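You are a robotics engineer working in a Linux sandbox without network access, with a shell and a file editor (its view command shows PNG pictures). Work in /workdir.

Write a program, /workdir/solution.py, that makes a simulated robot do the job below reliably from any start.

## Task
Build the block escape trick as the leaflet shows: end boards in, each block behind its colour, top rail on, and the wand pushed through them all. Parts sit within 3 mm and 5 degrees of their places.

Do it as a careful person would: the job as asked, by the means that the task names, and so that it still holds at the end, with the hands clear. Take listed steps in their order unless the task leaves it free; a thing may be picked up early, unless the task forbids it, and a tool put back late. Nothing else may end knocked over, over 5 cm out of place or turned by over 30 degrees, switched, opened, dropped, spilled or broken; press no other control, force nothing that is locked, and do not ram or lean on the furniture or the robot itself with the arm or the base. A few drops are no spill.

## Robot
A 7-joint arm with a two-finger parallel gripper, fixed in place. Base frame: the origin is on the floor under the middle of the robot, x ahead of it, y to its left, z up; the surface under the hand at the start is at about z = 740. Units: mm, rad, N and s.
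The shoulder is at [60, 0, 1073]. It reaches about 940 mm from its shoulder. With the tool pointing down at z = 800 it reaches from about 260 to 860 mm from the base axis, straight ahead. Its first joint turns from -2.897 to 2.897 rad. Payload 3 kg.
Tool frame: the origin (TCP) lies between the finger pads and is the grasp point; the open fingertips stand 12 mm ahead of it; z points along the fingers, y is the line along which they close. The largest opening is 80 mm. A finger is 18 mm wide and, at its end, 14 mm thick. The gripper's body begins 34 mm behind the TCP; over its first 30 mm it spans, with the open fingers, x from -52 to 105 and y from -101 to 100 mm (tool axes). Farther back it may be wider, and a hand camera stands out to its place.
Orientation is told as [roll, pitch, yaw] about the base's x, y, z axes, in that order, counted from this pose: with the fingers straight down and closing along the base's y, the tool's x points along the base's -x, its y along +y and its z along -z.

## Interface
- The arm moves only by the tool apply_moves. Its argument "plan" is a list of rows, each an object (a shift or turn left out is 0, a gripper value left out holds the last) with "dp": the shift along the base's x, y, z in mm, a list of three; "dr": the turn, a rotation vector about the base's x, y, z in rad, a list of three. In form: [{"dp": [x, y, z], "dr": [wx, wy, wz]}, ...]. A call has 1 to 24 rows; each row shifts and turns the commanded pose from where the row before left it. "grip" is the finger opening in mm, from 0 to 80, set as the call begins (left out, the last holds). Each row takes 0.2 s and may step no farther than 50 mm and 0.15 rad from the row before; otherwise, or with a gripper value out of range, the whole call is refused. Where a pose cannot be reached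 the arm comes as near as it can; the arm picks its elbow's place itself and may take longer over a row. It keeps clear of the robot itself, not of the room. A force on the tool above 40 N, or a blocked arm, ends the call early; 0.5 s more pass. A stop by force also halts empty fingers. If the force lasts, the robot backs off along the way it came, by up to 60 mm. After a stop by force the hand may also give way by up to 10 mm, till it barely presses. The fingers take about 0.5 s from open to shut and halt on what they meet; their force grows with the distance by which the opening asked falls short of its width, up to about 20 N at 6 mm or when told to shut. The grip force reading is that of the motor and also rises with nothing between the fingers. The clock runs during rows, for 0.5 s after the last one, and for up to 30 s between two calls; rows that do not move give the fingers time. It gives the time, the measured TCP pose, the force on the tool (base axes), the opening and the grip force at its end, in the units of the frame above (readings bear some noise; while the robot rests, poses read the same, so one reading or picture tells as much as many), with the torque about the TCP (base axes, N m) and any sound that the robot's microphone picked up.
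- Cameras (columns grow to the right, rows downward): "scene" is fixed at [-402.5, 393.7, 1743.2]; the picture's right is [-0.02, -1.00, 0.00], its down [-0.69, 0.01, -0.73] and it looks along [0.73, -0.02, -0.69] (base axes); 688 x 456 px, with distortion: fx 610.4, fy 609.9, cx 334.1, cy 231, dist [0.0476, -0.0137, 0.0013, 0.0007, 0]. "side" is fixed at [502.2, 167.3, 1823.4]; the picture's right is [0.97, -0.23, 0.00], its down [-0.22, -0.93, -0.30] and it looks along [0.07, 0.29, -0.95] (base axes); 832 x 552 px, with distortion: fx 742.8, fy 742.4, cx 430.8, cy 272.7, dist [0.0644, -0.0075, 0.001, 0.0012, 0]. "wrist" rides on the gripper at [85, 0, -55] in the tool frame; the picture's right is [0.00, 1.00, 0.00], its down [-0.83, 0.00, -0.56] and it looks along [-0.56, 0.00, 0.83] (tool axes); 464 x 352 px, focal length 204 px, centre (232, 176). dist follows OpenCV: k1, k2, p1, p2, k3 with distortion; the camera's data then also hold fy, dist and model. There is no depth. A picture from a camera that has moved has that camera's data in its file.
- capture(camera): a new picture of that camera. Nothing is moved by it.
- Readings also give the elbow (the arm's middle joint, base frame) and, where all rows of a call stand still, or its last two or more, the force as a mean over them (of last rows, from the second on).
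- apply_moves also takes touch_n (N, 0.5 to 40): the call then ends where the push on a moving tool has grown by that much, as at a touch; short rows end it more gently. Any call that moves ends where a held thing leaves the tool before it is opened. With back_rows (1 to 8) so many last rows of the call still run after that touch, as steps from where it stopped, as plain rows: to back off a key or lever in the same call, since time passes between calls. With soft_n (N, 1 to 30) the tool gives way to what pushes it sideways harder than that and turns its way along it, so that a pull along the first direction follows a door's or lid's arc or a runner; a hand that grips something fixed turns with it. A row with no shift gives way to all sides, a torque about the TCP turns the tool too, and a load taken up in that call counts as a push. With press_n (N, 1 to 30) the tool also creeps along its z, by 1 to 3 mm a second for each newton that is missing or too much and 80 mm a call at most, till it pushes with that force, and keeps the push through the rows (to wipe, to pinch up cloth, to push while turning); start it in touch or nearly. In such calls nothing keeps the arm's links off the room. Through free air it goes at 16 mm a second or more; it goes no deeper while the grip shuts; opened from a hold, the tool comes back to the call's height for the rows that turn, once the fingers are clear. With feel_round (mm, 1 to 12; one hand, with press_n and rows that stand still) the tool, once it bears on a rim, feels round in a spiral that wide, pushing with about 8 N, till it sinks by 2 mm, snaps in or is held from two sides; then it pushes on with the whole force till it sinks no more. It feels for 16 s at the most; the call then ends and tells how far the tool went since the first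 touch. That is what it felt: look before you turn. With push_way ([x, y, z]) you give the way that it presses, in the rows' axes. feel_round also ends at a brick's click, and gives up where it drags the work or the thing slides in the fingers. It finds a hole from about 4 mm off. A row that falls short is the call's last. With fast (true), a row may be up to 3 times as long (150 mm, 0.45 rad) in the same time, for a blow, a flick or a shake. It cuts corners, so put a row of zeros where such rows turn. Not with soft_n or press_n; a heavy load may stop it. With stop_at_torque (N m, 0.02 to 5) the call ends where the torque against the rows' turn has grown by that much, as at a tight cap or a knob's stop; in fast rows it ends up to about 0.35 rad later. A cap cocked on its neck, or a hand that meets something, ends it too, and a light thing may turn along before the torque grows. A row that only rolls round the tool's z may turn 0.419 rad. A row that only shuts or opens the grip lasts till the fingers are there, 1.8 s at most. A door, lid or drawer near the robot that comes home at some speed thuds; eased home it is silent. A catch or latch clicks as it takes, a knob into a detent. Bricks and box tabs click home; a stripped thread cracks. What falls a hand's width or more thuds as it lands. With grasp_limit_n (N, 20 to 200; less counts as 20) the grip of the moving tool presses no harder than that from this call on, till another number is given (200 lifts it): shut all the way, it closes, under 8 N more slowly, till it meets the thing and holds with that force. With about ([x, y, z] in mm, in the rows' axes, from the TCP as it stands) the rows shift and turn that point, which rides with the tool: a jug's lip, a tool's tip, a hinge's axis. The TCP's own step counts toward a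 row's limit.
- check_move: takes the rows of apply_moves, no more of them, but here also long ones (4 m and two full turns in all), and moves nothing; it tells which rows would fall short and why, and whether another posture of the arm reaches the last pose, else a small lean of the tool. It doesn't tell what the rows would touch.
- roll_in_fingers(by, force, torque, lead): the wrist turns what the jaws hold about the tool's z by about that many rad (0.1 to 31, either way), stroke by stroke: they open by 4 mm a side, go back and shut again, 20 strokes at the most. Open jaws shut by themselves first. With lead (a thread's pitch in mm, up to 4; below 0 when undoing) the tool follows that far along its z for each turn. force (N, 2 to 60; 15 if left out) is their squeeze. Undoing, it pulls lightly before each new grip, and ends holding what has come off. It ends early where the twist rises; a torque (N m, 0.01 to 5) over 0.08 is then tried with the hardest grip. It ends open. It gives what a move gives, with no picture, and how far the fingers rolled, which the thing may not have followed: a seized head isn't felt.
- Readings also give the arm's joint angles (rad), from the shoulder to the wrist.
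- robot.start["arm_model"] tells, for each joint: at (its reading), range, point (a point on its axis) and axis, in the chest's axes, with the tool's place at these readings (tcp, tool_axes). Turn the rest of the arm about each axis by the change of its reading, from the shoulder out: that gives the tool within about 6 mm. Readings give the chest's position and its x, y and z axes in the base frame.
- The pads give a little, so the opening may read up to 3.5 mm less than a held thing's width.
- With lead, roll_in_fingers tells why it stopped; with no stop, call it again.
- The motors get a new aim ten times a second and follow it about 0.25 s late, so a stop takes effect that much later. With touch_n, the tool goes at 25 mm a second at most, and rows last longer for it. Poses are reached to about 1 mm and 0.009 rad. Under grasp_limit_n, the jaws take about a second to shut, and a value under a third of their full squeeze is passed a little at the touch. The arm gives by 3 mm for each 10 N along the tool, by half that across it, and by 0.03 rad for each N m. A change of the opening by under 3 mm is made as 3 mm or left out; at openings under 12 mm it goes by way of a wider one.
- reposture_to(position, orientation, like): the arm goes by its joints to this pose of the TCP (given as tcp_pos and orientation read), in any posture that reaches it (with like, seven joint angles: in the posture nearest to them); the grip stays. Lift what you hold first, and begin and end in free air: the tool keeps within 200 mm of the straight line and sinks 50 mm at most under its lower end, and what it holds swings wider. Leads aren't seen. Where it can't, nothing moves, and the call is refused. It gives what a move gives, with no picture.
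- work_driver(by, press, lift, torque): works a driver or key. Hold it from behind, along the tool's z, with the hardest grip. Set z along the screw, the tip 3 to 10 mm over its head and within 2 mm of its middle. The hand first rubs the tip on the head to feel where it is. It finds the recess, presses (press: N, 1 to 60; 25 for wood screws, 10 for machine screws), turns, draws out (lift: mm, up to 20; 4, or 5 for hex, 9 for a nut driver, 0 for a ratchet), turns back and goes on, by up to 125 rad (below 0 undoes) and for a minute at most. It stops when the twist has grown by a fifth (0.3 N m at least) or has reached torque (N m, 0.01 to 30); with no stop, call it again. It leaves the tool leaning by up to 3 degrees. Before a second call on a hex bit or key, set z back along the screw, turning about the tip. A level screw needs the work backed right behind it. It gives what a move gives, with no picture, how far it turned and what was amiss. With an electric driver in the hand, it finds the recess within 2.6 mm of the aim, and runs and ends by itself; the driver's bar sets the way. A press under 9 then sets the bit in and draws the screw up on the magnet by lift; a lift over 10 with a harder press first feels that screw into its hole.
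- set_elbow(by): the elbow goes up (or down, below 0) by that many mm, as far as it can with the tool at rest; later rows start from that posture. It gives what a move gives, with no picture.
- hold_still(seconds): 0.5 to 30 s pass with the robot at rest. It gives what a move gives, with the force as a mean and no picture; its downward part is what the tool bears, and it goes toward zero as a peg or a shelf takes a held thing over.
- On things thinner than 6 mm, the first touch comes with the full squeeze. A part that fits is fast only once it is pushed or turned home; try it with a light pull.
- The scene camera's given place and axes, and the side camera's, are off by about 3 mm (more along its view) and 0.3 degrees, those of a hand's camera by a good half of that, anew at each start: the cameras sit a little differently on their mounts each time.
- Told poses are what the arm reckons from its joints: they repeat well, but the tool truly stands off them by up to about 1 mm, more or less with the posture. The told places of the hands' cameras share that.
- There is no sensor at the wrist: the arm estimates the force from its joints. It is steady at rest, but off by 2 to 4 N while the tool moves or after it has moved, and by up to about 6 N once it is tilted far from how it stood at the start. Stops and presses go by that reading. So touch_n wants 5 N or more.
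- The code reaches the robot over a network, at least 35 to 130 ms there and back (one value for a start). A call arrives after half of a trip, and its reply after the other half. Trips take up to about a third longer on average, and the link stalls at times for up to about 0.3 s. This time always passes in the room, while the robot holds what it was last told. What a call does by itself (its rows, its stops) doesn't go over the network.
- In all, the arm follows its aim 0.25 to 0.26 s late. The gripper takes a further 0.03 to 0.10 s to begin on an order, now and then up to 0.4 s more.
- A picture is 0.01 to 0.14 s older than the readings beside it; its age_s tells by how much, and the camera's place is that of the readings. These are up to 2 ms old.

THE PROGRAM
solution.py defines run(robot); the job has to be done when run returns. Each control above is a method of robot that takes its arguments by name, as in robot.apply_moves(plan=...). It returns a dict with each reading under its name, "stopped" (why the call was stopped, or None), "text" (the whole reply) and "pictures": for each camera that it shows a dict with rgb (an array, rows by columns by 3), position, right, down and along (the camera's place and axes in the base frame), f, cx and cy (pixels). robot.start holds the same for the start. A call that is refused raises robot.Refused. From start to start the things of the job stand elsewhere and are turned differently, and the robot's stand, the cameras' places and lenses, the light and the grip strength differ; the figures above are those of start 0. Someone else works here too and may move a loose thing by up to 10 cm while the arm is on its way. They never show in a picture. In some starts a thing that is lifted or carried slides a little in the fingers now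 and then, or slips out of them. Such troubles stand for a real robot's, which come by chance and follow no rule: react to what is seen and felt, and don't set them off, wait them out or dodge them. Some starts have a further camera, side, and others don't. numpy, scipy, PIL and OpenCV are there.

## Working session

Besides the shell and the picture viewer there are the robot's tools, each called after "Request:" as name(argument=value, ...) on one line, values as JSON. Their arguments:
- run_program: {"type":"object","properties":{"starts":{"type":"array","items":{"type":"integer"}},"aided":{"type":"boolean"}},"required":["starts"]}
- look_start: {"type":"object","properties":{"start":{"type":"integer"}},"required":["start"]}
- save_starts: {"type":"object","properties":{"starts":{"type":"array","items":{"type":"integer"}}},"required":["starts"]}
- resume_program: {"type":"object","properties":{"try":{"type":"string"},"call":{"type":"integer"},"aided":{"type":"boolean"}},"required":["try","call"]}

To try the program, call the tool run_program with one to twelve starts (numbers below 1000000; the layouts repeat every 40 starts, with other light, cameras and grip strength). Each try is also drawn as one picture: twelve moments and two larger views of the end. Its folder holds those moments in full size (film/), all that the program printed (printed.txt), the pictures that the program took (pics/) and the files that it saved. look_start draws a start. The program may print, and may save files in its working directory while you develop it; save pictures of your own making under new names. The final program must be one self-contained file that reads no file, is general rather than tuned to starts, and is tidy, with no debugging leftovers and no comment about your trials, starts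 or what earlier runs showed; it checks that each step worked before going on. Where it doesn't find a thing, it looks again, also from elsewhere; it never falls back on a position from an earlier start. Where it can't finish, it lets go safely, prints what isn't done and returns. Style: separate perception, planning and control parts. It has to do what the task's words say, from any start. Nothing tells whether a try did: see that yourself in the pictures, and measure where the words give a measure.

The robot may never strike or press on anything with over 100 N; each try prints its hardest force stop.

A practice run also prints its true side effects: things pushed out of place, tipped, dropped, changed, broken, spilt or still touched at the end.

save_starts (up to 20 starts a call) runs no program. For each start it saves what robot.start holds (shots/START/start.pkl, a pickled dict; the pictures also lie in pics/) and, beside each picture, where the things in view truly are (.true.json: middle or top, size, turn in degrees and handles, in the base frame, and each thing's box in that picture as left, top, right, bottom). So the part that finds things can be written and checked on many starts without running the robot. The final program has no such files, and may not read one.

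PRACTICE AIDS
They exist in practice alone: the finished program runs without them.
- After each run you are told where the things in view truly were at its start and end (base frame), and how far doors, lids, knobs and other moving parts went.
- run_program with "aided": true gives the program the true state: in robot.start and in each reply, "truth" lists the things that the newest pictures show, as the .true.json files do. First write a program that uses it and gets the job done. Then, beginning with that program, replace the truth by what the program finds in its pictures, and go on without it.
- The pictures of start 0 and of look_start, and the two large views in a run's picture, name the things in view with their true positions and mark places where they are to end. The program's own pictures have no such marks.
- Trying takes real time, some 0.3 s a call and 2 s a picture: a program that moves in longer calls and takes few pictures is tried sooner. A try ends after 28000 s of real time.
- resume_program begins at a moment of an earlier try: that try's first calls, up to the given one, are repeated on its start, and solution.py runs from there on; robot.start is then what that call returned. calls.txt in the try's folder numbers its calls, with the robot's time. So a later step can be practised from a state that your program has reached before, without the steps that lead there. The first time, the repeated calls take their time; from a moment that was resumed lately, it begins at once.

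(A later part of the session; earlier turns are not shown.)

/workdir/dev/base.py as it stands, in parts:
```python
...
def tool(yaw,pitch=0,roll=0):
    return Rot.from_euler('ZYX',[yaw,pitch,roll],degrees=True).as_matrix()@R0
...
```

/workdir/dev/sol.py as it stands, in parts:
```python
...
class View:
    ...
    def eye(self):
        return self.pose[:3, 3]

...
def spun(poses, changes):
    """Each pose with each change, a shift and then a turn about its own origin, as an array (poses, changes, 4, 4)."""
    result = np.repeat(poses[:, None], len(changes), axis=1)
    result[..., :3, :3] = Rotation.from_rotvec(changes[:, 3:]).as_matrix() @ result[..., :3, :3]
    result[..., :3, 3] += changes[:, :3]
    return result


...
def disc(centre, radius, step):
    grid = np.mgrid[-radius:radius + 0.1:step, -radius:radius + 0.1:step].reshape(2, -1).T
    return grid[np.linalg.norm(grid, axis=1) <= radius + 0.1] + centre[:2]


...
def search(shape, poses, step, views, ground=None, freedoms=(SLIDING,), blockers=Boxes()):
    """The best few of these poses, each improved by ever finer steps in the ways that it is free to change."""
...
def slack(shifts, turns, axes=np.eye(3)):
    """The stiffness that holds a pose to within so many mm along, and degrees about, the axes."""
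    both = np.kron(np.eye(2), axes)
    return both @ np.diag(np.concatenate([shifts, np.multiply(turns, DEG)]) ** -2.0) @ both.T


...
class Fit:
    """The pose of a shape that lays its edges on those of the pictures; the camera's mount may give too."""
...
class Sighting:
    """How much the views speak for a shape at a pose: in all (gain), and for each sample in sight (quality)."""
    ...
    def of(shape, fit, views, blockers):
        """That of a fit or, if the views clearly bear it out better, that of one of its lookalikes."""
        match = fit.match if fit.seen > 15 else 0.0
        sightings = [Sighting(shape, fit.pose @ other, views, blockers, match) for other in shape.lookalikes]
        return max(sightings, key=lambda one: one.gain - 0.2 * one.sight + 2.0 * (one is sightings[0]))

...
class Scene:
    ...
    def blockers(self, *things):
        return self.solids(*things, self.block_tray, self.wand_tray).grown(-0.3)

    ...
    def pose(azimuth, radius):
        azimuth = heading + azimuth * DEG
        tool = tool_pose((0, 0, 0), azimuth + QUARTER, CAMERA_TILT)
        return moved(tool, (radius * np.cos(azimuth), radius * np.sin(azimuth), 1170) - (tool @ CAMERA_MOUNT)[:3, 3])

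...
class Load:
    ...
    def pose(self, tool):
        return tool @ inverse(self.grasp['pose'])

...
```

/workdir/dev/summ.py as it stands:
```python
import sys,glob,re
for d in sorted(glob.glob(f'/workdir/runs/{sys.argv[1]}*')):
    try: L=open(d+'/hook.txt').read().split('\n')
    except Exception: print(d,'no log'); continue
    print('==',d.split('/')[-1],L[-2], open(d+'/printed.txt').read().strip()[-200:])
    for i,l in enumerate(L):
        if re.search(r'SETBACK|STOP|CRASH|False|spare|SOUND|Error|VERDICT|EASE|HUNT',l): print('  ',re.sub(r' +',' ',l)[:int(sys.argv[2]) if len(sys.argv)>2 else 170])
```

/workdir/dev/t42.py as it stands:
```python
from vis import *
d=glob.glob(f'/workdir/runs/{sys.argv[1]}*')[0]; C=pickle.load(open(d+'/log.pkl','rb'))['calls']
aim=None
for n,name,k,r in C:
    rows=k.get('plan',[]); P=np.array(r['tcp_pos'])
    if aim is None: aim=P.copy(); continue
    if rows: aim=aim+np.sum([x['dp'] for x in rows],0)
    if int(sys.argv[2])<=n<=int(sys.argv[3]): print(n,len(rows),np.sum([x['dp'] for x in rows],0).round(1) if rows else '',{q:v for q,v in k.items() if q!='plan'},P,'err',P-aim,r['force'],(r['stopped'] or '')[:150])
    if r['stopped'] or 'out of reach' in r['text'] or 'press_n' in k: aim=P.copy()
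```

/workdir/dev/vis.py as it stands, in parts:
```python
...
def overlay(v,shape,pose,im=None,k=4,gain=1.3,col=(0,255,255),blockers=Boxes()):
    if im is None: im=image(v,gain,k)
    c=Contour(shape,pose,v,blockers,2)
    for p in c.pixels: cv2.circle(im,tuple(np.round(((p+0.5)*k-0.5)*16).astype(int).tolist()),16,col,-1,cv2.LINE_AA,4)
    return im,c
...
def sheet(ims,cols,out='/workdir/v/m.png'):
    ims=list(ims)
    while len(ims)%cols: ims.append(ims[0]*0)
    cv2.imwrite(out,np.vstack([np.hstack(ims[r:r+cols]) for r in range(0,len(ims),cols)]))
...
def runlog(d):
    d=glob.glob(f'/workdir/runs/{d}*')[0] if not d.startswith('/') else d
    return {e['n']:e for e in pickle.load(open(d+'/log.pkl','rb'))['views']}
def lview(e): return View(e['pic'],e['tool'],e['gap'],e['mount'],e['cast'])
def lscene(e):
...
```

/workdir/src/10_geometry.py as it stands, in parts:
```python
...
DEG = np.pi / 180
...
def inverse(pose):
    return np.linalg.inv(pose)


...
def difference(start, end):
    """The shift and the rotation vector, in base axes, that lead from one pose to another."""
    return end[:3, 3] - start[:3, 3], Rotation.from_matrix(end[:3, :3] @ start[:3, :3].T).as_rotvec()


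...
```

```bash
cd /workdir && python3 dev/summ.py 019 170 | grep -v "SOUND\|SETBACK in move\|plinth False"; grep -c REBASE runs/019*/hook.txt
```

```text
== 019_start100 [348s c206 p48] cpu 38 
   [348s c206 p48] VERDICT n 10 worst 1.7 end board yaw 0 wand [-0.7 1.2 0. ]
== 019_start90 [372s c215 p50] cpu 47 
   [51s c22 p10] locate end board False 
   [51s c22 p10] HUNT end board
   [216s c126 p31] STOP stopped in row 4: the held thing left the tool; the commanded pose is now the measured one [] [403.8, 598.9, 864.5] [0.1, 1.2, 1.3] 0.0 [1.302, 0.7, 
   [216s c126 p31] HUNT orange block
   [372s c215 p50] VERDICT n 10 worst 1.5 purple block yaw 0 wand [ 0.9 -0.3 0. ]
== 019_start94 [423s c247 p54] cpu 37 
   [136s c75 p21] EASE {} [ 0. -0.1 -0.1] 
   [152s c76 p21] EASE {'feel_round': 2} [ 0.9 -2.4 -1.3] 
   [154s c77 p21] SETBACK in insert : the end board did not go in felt [ 2.5 -0.2 -13.9] [-0. -0. 0.] [-1.7, -1.4, 0.1] gap 11.6
   [154s c78 p21] STOP None ['out of reach, approached as far as the arm can: row 1'] [446.8, -88.4, 851.3] [-0.4, -1.2, 0.2] 11.6 [0.71, 0.047, -0.934, 2.756, -0.445, 0.323
   [423s c247 p54] VERDICT n 10 worst 1.3 end board yaw 0 wand [ 0. -0. 0.]
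== 019_start95 [512s c271 p63] cpu 70 
   [276s c161 p38] EASE {} [-33.6 -12.7 -9.8] 
   [277s c162 p38] HUNT wand
   [283s c166 p40] SETBACK in carry_on : there is no way to take hold of the top rail 
   [283s c166 p40] HUNT top rail
   [365s c203 p47] SETBACK in insert : the wand did not go in felt [31.9 0.5 -5.6] [-0.2 -0.1 0. ] [0.6, -1.2, 1.9] gap 10.8
   [407s c221 p51] HUNT plinth
   [418s c229 p55] track wand False [0. 0. 0.] [-0. 0. 0.] q-39/-0.26 err [ 87.9 -52.1 -25.8] 9.0 tilt73 OFFSET 93.3
   [418s c229 p55] HUNT wand
   [512s c271 p63] VERDICT n 10 worst 1.0 top rail yaw 0 wand [0.9 0.4 0. ]
== 019_start96 [398s c226 p49] cpu 39 
   [174s c96 p24] INSERT r416 tw39 p-0 ro-0 spare end [ 0.3 -0.4 -0.4] [-0.3 0.3 0.1] touch [-0.8, 0.5, -0.2]
   [343s c198 p44] STOP None ["out of reach, approached as far as the arm can: row 1 (row 1: the arm would meet the robot's body; short by 16.0 mm and 0.035 rad)"] [260.6, 2
   [344s c199 p44] STOP None ['out of reach, approached as far as the arm can: row 1'] [260.6, 252.4, 864.8] [-0.4, 0.0, -0.5] 10.6 [2.852, 0.485, -1.772, 2.815, 0.703, 0.75
   [398s c226 p49] VERDICT n 10 worst 1.0 red block yaw 0 wand [-0.9 -0.4 0. ]
== 019_start97 [386s c216 p48] cpu 38 
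   [386s c216 p48] VERDICT n 10 worst 1.4 black wand yaw 1 wand [-1.1 0.8 0. ]
== 019_start98 [377s c217 p49] cpu 40 
   [206s c121 p29] SETBACK in seize : the orange block could not be gripped felt [-0.1 -0.2 0.6] [-0. 0.2 -0.2] [2.2, 1.2, 0.7] gap 45.6
   [213s c124 p30] track orange block False [ 0. -0. 0.] [-0. -0. 0.] q-37/-0.27 err [ -3.6 -95. 0.1] -11.1 
   [213s c124 p30] SETBACK in approach : the orange block is not where it was 
   [213s c124 p30] HUNT orange block
   [377s c217 p49] VERDICT n 10 worst 1.5 end board yaw 1 wand [ 1.2 -0.8 0. ]
== 019_start99 [347s c200 p45] cpu 37 
   [347s c200 p45] VERDICT n 10 worst 1.7 end board yaw 1 wand [-0.9 0.3 0. ]
runs/019_start100/hook.txt:0
runs/019_start90/hook.txt:0
runs/019_start94/hook.txt:0
runs/019_start95/hook.txt:1
runs/019_start96/hook.txt:0
runs/019_start97/hook.txt:0
runs/019_start98/hook.txt:0
runs/019_start99/hook.txt:0
```

```bash
cd /workdir && grep -v "SOUND\|SETBACK in move" runs/019_start95/hook.txt | cut -c1-200 | awk '/INSPECT/{f=1} f' | grep -v "block True\|board True" | head -70; sed -n '/c7[2-9] /p' runs/019_start94/hook.txt | cut -c1-200; grep -B3 -A8 "c7[01] " runs/019_start94/hook.txt | grep "held\|plinth" | cut -c1-200
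```

```text
[240s c146 p34] INSPECT
[250s c151 p36]   plinth True [ 0.1 -0.6 -0.6] [ 0.  -0.1 -0.1] q0.55 err [ 1.5 -0.2 -0.6] 0.3
[250s c151 p36] INSPECT
[258s c156 p38]   plinth True [-0.   0.1  0.1] [ 0. -0. -0.] q0.55 err [ 1.5 -0.3 -0.5] 0.3
[274s c160 p38]      touch [-0.2 -0.4 -6.4] [-0.  -0.3 -0.3] [-0.1, 0.6, 0.0]
[276s c161 p38]    EASE {} [-33.6 -12.7  -9.8] 
[277s c162 p38] HUNT wand
[283s c166 p40] locate wand True [758.7 355.2 762.1] q176/0.39 err [ 0.7 -0.8  0.1] 0.1 tilt67
[283s c166 p40] SETBACK in carry_on : there is no way to take hold of the top rail 
[283s c166 p40] HUNT top rail
[294s c170 p42] locate wand tray True [779.8 371.4 740.1] q127/0.41 err [  0.8  -1.6 -10.9] 0.3
[294s c170 p42] locate top rail True [796.1 386.7 761.4] q222/0.56 err [ 1.1 -1.3 -0.6] 0.0
[306s c172 p43]   track top rail True [-0.1 -0.2  0.1] [-0.2  0.1  0.2] q102/0.61 err [ 0.9 -1.3 -0.5] 0.2 
[311s c175 p43] SEIZE top rail w39 gap48 at [-51.4  -0.5   7.9] r819 tw-79 p-10 ro6 read 37.7 off [-0.4 -0.  -0.2] [-0.  -0.2  0. ]
[316s c179 p44]   held top rail True [-0.9 -0.2  0.4] [-0.1  0.3  0.3] q41/0.47 err [-0.1 -0.7  0.3] 0.4
[316s c179 p44]   plinth True [0.5 0.4 0.7] [-0. -0. -0.] q0.01 err [ 0.8 -0.5  0.3] 0.3
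[321s c182 p44] INSERT r579 tw-74 p-11 ro4 mouth [-0.4 -0.3 -0.1] [ 0.1  0.1 -0.1] -> [-0.4 -0.3 -0.1] [ 0.1  0.1 -0.1] n0 end [-0.3 -0.2  0.1] [-0.1 -0.1 -0.2] None [-0.2, -1.8, 3.1]
[324s c185 p45]   plinth True [-0.1 -0.   0.2] [-0. -0.  0.] q0.34 err [ 0.9 -0.6  0.4] 0.3
[324s c185 p45]   track top rail True [-0.3  0.  -0.2] [-0.  -0.1 -0.5] q79/0.51 err [ 0.1 -0.7 -0. ] -0.2 SEAT [-0.3  0.  -0.2] [-0.  -0.1 -0.5]
[328s c187 p46]   track wand True [ 0.  -0.2 -0. ] [-0.   0.1  0.2] q93/0.42 err [ 0.5 -0.9  0.1] 0.3 tilt67 
[334s c190 p46] SEIZE wand w12 gap26 at [-60.    0.    7.5] r769 tw-78 p-0 ro0 read 10.6 off [-0.7  0.  -0.6] [ 0.  -0.2  0. ]
[343s c195 p47]   held wand True [ -0.7  -0.  -11.3] [1.1 5.7 0.2] q55/0.40 err [  0.7   0.7 -11.4] 0.3 tilt67
[343s c195 p47]   plinth True [ 0. -0.  0.] [-0.  0. -0.] q0.00 err [ 0.9 -0.6  0.4] 0.3
[361s c202 p47]      touch [31.9  0.5 -5.6] [-0.2 -0.1  0. ] [0.6, -1.2, 1.9]
[365s c203 p47] SETBACK in insert : the wand did not go in felt [31.9  0.5 -5.6] [-0.2 -0.1  0. ] [0.6, -1.2, 1.9] gap 10.8
[369s c205 p47]    REBASE [ 0.  -1.1  1.5] [-0.1 -0.1  0.1]
[369s c206 p48]   held wand True [-0.3 -1.  -1.5] [ 2.4 -7.  -0.5] q45/0.33 err [  5.1  -3.5 -30. ] -1.4 tilt69
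[369s c206 p48]   plinth True [ 0. -0.  0.] [-0.  0. -0.] q0.00 err [-103.1   44.4    0.4] 1.3
[388s c212 p48] INSERT r559 tw-82 p1 ro-3 mouth [0.5 0.4 0.3] [-0.  -0.  -0.1] -> [0.5 0.4 0.3] [-0.  -0.  -0.1] n0 end [ 0.3 -0.3  0.3] [0.1 0.1 0.1] None [-1.2, -1.7, -1.4]
[391s c215 p49]   plinth False [ 0. -0.  0.] [-0.  0. -0.] q-0.19 err [-103.1   44.4    0.4] 1.3
[391s c215 p49]   track wand True [-1.2 -2.6 12.4] [ 0.7 18.5  1.5] q64/0.49 err [ 3.9 -3.5 -8.4] -0.0 tilt68 OFFSET 92.1
[391s c215 p49] INSPECT
[407s c221 p51]   plinth False [ 0. -0.  0.] [-0.  0. -0.] q-0.13 err [-103.1   44.4    0.4] 1.3
[407s c221 p51] HUNT plinth
[413s c225 p53] locate plinth False   
[418s c229 p55] locate plinth True [583.2 377.9 754.2] q199/0.49 err [ 1.2 -1.1 -0.8] -0.0
[418s c229 p55]   track wand False [0. 0. 0.] [-0.  0.  0.] q-39/-0.26 err [ 87.9 -52.1 -25.8] 9.0 tilt73 OFFSET 93.3
[418s c229 p55] HUNT wand
[429s c234 p57] locate wand True [411.  467.3 806.6] q148/0.40 err [ 1.  -0.7  1.6] -0.5 tilt73
[438s c236 p58]   track wand True [ 0.1 -0.1  0.3] [ 0.1 -0.1  0.2] q116/0.52 err [ 0.9 -0.7  1.8] -0.3 tilt73 
[444s c239 p58] SEIZE wand w12 gap26 at [60.7  0.   3.9] r592 tw98 p15 ro3 read 10.8 off [ 0.2  0.  -2. ] [0.  0.4 0. ]
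[453s c244 p59]   held wand True [-1.2 -0.2  0.2] [-0.1  0.5  0.2] q35/0.30 err [ 0.9 -0.3  1.9] 0.0 tilt63
[453s c244 p59]   plinth True [-0.2 -0.   0.4] [-0. -0. -0.] q0.00 err [ 1.3 -1.2 -0.3] -0.0
[474s c252 p59] INSERT r583 tw-73 p-9 ro-0 mouth [0.  0.4 0.8] [ 0.   0.3 -0. ] -> [0.8 0.2 0.3] [ 0.1 -0.1 -0. ] n2 end [-0.3 -0.3  0.3] [0.1 0.2 0. ] None [0.5, -0.2, -0.3]
[477s c255 p60]   plinth True [ 0.1 -0.   0.4] [0. 0. 0.] q0.27 err [ 1.2 -1.1  0. ] -0.0
[477s c255 p60]   track wand True [-0.1  0.6 -0.2] [-0.   0.  -0.5] q52/0.56 err [ 0.4 -2.  -0.2] -0.5 tilt67 OFFSET 92.5
[479s c257 p61]   plinth True [-0.  -0.2  0.3] [-0.  0. -0.] q0.28 err [ 1.3 -0.9  0.4] -0.1
[479s c257 p61]   track wand True [-0.8 -0.8 -0.2] [-0.   0.   0.5] q41/0.44 err [ 1.6 -1.3 -0.1] -0.0 tilt67 OFFSET 91.8
[484s c260 p61] SEIZE wand w12 gap26 at [147.3   0.    7.4] r565 tw-82 p-10 ro-0 read 10.8 off [0.5 0.  0.3] [0.  0.3 0. ]
[496s c265 p61] PUSHED to 0.2 felt [0.8 0.4 0.5] [0.3 0.2 0.2] [-1.7, -1.5, -0.7] gap 10.6
[496s c265 p61] INSPECT
[512s c271 p63]   plinth True [ 0.1  0.8 -1.6] [ 0.  0. -0.] q0.45 err [ 0.9 -1.6 -1.2] -0.1
[512s c271 p63]   track top rail True [ 1.4 -0.   0.6] [0.1 0.3 0.3] q104/0.44 err [ 0.8 -1.1 -1.1] -0.3 SEAT [ 1.1 -0.   0.4] [ 0.1  0.1 -0.2]
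[512s c271 p63]   track wand True [ 1.  -0.2 -0.1] [-0.  0. -0.] q43/0.61 err [ 0.8 -0.9 -1.3] -0.1 tilt67 OFFSET 1.2
[512s c271 p63] VERDICT n 10 worst 1.0 top rail yaw 0 wand [0.9 0.4 0. ]
[512s c271 p63] cpu 70
[133s c73 p21]      touch [  2.3  -0.1 -13.7] [ 0.1  0.2 -0.1] [-1.3, -2.6, 1.0]
[134s c74 p21]      touch [  2.5  -0.2 -13.9] [-0. -0.  0.] [-1.7, -1.4, 0.1]
[136s c75 p21]    EASE {} [ 0.  -0.1 -0.1] 
[152s c76 p21]    EASE {'feel_round': 2} [ 0.9 -2.4 -1.3] 
[154s c77 p21] SETBACK in insert : the end board did not go in felt [  2.5  -0.2 -13.9] [-0. -0.  0.] [-1.7, -1.4, 0.1] gap 11.6
[154s c78 p21]    STOP None ['out of reach, approached as far as the arm can: row 1'] [446.8, -88.4, 851.3] [-0.4, -1.2, 0.2] 11.6 [0.71, 0.047, -0.934, 2.756, -0.445, 0.323, -1.443]
[128s c70 p21]   held end board True [  0.3  -3.8 -13.2] [ 0.6  0.6 -0. ] q19/0.33 err [ 0.2  0.4 -0.5] 0.3 tilt3
[128s c70 p21]   plinth True [ 0.2  0.7 -0.7] [ 0. -0.  0.] q0.59 err [ 0.7  0.5 -0.6] 0.2
[156s c80 p22]   held end board True [-0.2 -2.3  0.3] [-6.7 -0.3 -0.1] q22/0.39 err [ 0.8  0.1 -0.6] 0.1 tilt6
[156s c80 p22]   plinth True [ 0.2 -0.4 -0.1] [ 0. -0.  0.] q0.64 err [ 1.   0.1 -0.7] 0.2
```

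```bash
cd /workdir/dev && python3 t42.py 019_start95 195 206 | cut -c1-210; cat pics.py; cat t32.py; cat vis.py | head -70
```

```text
196 1 [-0.7  0.8  5.4] {} [154.5 559.7 794.7] err [ 0.8 -0.4  0.5] [0.2, -1.0, -1.0] 
197 4 [17.6 -7.3  0. ] {'touch_n': 7.0} [170.3 553.5 794.8] err [-1.   0.7  0.6] [-2.0, 0.5, -0.7] 
198 2 [-0.1 -0.1 -0.3] {} [170.  552.9 794.6] err [-1.2  0.2  0.7] [-3.7, 2.0, -1.8] 
199 2 [ 0.1  0.2 -0.2] {} [170.4 552.9 794. ] err [-0.9  0.   0.3] [-4.6, 0.3, -1.6] 
200 24 [ 55.  -23.    0.1] {'touch_n': 7.0} [224.3 530.4 794.2] err [-2.   0.5  0.4] [-3.6, 1.7, -2.7] 
201 24 [ 55.  -23.    0.1] {'touch_n': 7.0} [279.7 508.  794.2] err [-1.6  1.1  0.3] [-2.1, 0.8, -0.7] 
202 24 [ 54.9 -23.1   0.1] {'touch_n': 7.0} [309.  496.  796.1] err [-27.2  12.2   2.1] [0.6, -1.2, 1.9] stopped in row 14: the force on the tool changed by as much as was asked; the commanded pose now lies on 
203 15 [-155.3   64.1   -1.9] {} [152.7 559.7 792.6] err [-1.  -0.4 -1.6] [2.8, -0.4, 0.4] 
204 9 [ 0.   0.  40.8] {'touch_n': 7.0} [152.7 559.7 833. ] err [-1.  -0.4 -2. ] [1.6, 0.3, 0.4] 
205 3 [  0.    0.  -40.8] {} [153.4 559.1 792.7] err [-0.3 -1.  -1.5] [1.3, 1.0, -0.3] 
from vis import *
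L=runlog(sys.argv[1]); k=float(sys.argv[2]); cols=int(sys.argv[3]); ims=[]
for n in sys.argv[4:]:
    o=n.endswith('o'); n=int(n.rstrip('o')); e=L[n]; v=lview(e); im=image(v,1.0,k)
    if o:
        sc=lscene(e)
        for t in sc.furniture+sc.parts:
            if t.pose is not None and carry(inverse(v.pose),t.pose[:3,3])[2]>20: overlay(v,t.shape,t.pose,im,k,blockers=sc.blockers(t))
    cv2.putText(im,str(n),(4,18),0,0.6,(255,255,255),2); ims.append(im)
sheet(ims,cols)
from vis import *
import time
NM={'wand':'black wand'}; N=np.linalg.norm; rng=np.random.default_rng(0); R=[]
for d in sorted(glob.glob(f'/workdir/runs/01[1245]*/log.pkl')):
    run=d.split('/')[-2]; L=runlog(run); last=None; k=0
    for n,e in L.items():
        if not e['load']: continue
        k=k+1 if last==e['load'][0] else 0; last=e['load'][0]
        if k>1: continue
        sc=lscene(e); t=sc.held; v=lview(e); shape=t.shape; axes=v.tool[:3,:3]; P=t.pose
        T=[q for q in e['truth'] if q['name']==NM.get(t.name,t.name)]
        if not T or e['gap']<5: continue
        T=min(T,key=lambda q:N(P[:3,3]-q['centre'])); t0=time.time()
        ok=sc.track_held(t,v); Q=t.pose; dt=time.time()-t0
        err=(Q[:3,3]-T['centre'])@axes; ang=shape.distance(Q,P)[1]/DEG; moved_=N(P[:3,3]-T['centre'])
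        if not ok or N(err)>2.5 or ang>2.5 or moved_>3: print(run,n,t.name,ok,'moved %.0f'%moved_,'err',err.round(1),'ang %.0f'%ang,'tilt',T['tilt'] if t.name!='wand' else '')
        if N(err)<2.5:
            M=v.tool@shift(rng.uniform(-4,4),0,-rng.uniform(0,7))@turn(Y*rng.uniform(-1,1)*(15 if shape.radius<100 else 5)*DEG)@inverse(v.tool)
            t.pose=M@Q; ok=sc.track_held(t,v); m,s=difference(Q,shape.nearest(t.pose,Q))
            R.append((t.name.split()[-1],N((m@axes)[1:] if t.name=='wand' else m),N((s@axes)[1:])/DEG,dt))
for k in ('block','board','rail','wand'):
    a=np.array([r[1:] for r in R if r[0]==k]); print(k,len(a),'pos',np.percentile(a[:,0],[50,75,90,100]),'ang',np.percentile(a[:,1],[50,75,90,100]),'t',a[:,2].mean().round(2))
import sys; sys.path.insert(0,'/workdir/dev')
import json, pickle, glob, re
from sol import *
def old(d,n,gap=80,mount=np.eye(4)):
    j=json.load(open(f'{d}/pics/{n:03d}_wrist.json')); j['rgb']=cv2.imread(f'{d}/pics/{n:03d}_wrist.png')[:,:,::-1].copy()
    cam=frame(j['right'],j['down'],j['along'],j['position']); tool=cam@inverse(CAMERA_MOUNT)
    return View(j,tool,gap,mount)
def tpose(t): return upright(*t['centre'],t['yaw']*DEG)
def image(v,gain=1.3,k=4):
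    im=np.clip(v.light**(1/2.2)*255*gain,0,255).astype(np.uint8)[:,:,::-1]
    return cv2.resize(im,None,fx=k,fy=k,interpolation=cv2.INTER_CUBIC)
def overlay(v,shape,pose,im=None,k=4,gain=1.3,col=(0,255,255),blockers=Boxes()):
    if im is None: im=image(v,gain,k)
    c=Contour(shape,pose,v,blockers,2)
    for p in c.pixels: cv2.circle(im,tuple(np.round(((p+0.5)*k-0.5)*16).astype(int).tolist()),16,col,-1,cv2.LINE_AA,4)
    return im,c
def crop(v,shape,pose,size=400,gain=1.3,blockers=Boxes(),text=''):
    px=v.project(shape.solids.at(pose).corners()); px=np.clip(px,0,v.size); lo,hi=px.min(0),px.max(0)
    m=(lo+hi)/2; h=max((hi-lo).max()/2*1.25,12); k=size/(2*h)
    M=np.array([[k,0,size/2-k*m[0]],[0,k,size/2-k*m[1]]])
    im=cv2.warpAffine(np.clip(v.light**(1/2.2)*255*gain,0,255).astype(np.uint8)[:,:,::-1].copy(),M,(size,size),flags=cv2.INTER_CUBIC)
    c=Contour(shape,pose,v,blockers,2)
    for p in c.pixels: cv2.circle(im,tuple(np.round((M@[*p,1])*16).astype(int).tolist()),20,(0,255,255),-1,cv2.LINE_AA,4)
    cv2.putText(im,text,(3,14),0,0.5,(255,255,255),1)
    return im
def sheet(ims,cols,out='/workdir/v/m.png'):
    ims=list(ims)
    while len(ims)%cols: ims.append(ims[0]*0)
    cv2.imwrite(out,np.vstack([np.hstack(ims[r:r+cols]) for r in range(0,len(ims),cols)]))
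np.set_printoptions(precision=2,suppress=True,linewidth=170)
def dataset(which=None):
    for f in sorted(glob.glob('/workdir/runs/008_*/log.pkl')):
        s=int(re.search(r'start(\d+)',f).group(1))
        if which and s not in which: continue
        d=pickle.load(open(f,'rb')); T={}
        for l in d['log']:
            for k,t in enumerate(l['truth']):
                n=t['name']
                if 'yaw' not in t: continue
                if n=='end board': n+=str(k%2)
                T[n]=tpose(t)
        yield s,[(l['tag'],View(l['pic'],l['tool'],l['gap'],np.eye(4))) for l in d['log'] if l['cam']=='wrist'],T
def truth(T,n):
    P=T[n].copy()
    if 'tray' in n or 'basket' in n or 'leaflet' in n: P[2,3]=TABLE
    if 'leaflet' in n: P=P@shift(y=-96.5)
    return P
SH={'weighted plinth':PLINTH,'block tray':BLOCK_TRAY,'wand tray':WAND_TRAY,'washing basket':BASKET,'block escape leaflet':LEAFLET,'end board0':BOARD,'end board1':BOARD,'top rail':RAIL,'black wand':WAND,**{c+' block':s for c,s in BLOCKS.items()}}
def solids(T,names):
    b=Boxes()
    for n in names: b=b+SH[n].solids.at(truth(T,n))
    return b
def runlog(d):
    d=glob.glob(f'/workdir/runs/{d}*')[0] if not d.startswith('/') else d
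    return {e['n']:e for e in pickle.load(open(d+'/log.pkl','rb'))['views']}
def lview(e): return View(e['pic'],e['tool'],e['gap'],e['mount'],e['cast'])
def lscene(e):
    sc=Scene(); sc.mount,sc.cast=e['mount'],e['cast']
    for t,(n,p,s) in zip(sc.furniture+sc.parts,e['poses']): t.pose=p
    if e['load']:
        c=[t for t in sc.parts if t.name==e['load'][0]]
        P=e['tool']@inverse(e['load'][1])
        t=c[0] if len(c)==1 else min(c,key=lambda t:[s for n,p,s in e['poses']][(sc.furniture+sc.parts).index(t)]*1e4+apart(t.pose,P)[0])
        t.pose=P; sc.held=t
    return sc
def lscene2(e):
    sc=lscene(e); sc.dots=['green','red','yellow','purple','orange','blue']; sc.plinth.shape=plinth_shape(sc.dots); assign_places(sc)
    for t,(n,p,s) in zip(sc.furniture+sc.parts,e['poses']):
        if s: t.seat=min(sc.vacant(t),key=lambda pl:apart(pl.pose,t.pose)[0])
    return sc
```

```bash
cd /workdir/dev && python3 pics.py 019_start95 1.5 3 47 48 49 59 60 61
```

```text
(no output)
```

View /workdir/v/m.png

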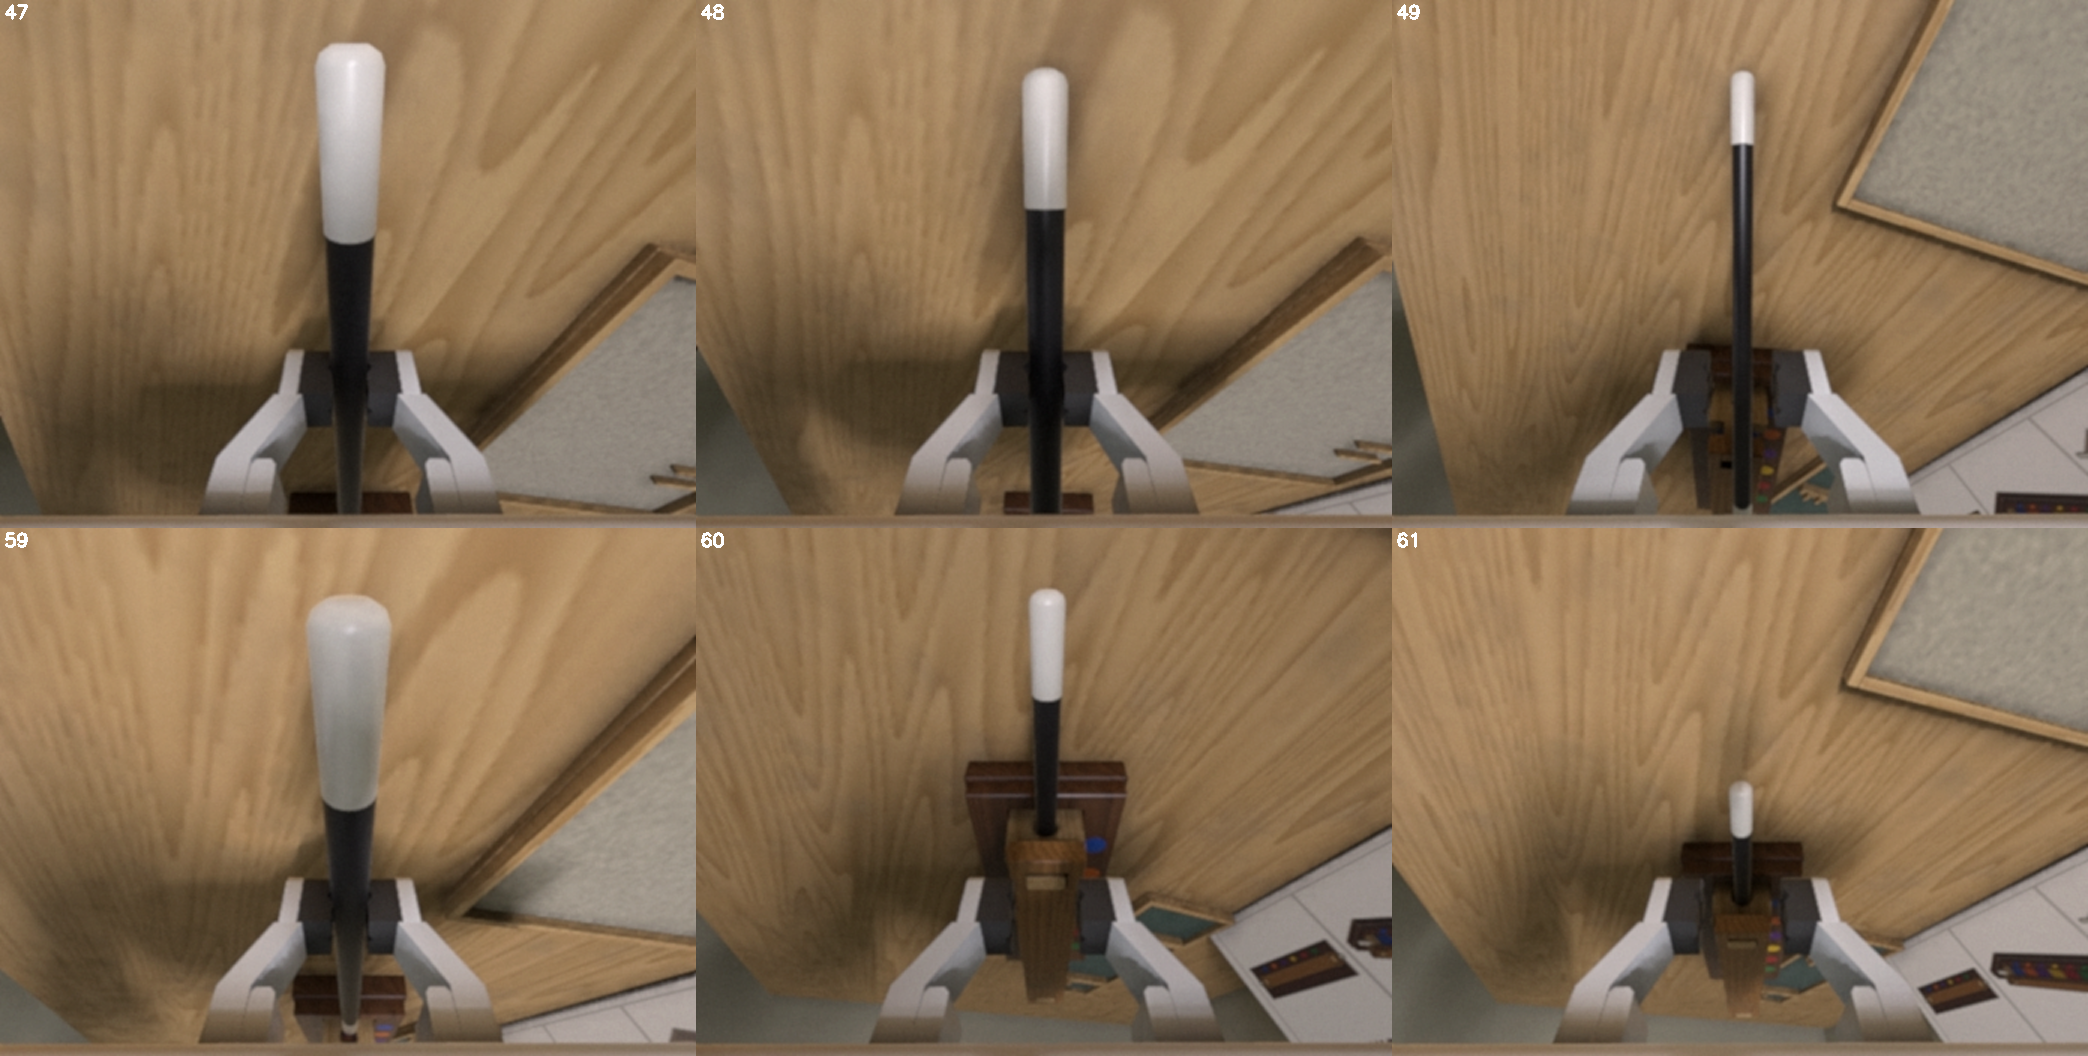

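```bash
cd /workdir/dev && cat > t43.py <<'E'
from vis import *
L=runlog(sys.argv[1]); ims=[]
for n in map(int,sys.argv[2:]):
    e=L[n]; sc=lscene(e); t=sc.held; view=lview(e); shape=t.shape; axes=view.tool[:3,:3]; blockers=sc.blockers(t); P=t.pose
    T=[q for q in e['truth'] if q['name']=='black wand'][0]
    swings = np.arange(-0.55, 0.56, 3.5 / shape.radius)
    changes = np.array([(x, 0, z, 0, swing, 0) for x, z in disc(np.zeros(2), 20, 4) for swing in swings])
    starts = view.tool @ spun(np.eye(4)[None], changes)[0] @ inverse(view.tool) @ P
    far = search(shape, starts, 4.0, [view], freedoms=[np.kron(np.eye(2), axes.T)[[2, 0, 4]]], blockers=blockers)
    print(n,'grasp',e['load'][1][:3,3],'gap',e['gap'])
    for start,sh,tu,blur in [(P,(1,.4,.7),(.5,.7,.3),2),(P,(3,.5,3),(1,3,.5),4)]+[(s,(3,.5,3),(5,4,.5),3) for s in far[:3]]:
        f=Fit(shape,start,[view],slack(sh,tu,axes),blockers,blur); s=Sighting.of(shape,f,[view],blockers)
        m,r=difference(P,s.pose); print('  d',m@axes,r@axes/DEG,'err',(s.pose[:3,3]-T['centre'])@axes,'q %.2f m %.2f seen %.0f'%(s.quality,s.match,f.seen),'spread',f.spread[:3],f.spread[3:]/DEG)
        if len(ims)<6 and start is P or len(ims)%3==2 and start is not P and (start==far[0]).all(): ims.append(overlay(view,shape,s.pose,None,3,1.2,blockers=blockers)[0][:,450:950])
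sheet(ims,3)
E
python3 t43.py 019_start95 47
```

```text
47 grasp [-59.31   0.     8.07] gap 10.6
  d [-0.26 -0.67  0.22] [0.01 0.09 0.07] err [-1.4   0.28  0.35] q 0.36 m 0.66 seen 49 spread [0.45 0.23 0.61] [0.49 0.43 0.09]
  d [-0.25 -0.78  2.29] [0.04 1.07 0.13] err [-1.39  0.16  2.42] q 0.36 m 0.72 seen 53 spread [0.59 0.28 1.42] [0.97 0.84 0.09]
  d [ 0.76 -0.04 11.28] [-1.11  5.71 -0.18] err [-0.39  0.9  11.41] q 0.40 m 0.80 seen 82 spread [0.12 0.12 1.09] [3.21 1.42 0.35]
  d [ 0.78 -0.04 11.5 ] [-1.19  5.81 -0.17] err [-0.37  0.9  11.63] q 0.40 m 0.80 seen 82 spread [0.13 0.13 1.09] [3.18 1.41 0.35]
  d [ 0.84 -0.04 12.03] [-1.04  6.07 -0.18] err [-0.31  0.9  12.16] q 0.40 m 0.79 seen 84 spread [0.13 0.12 1.07] [3.11 1.38 0.36]
```

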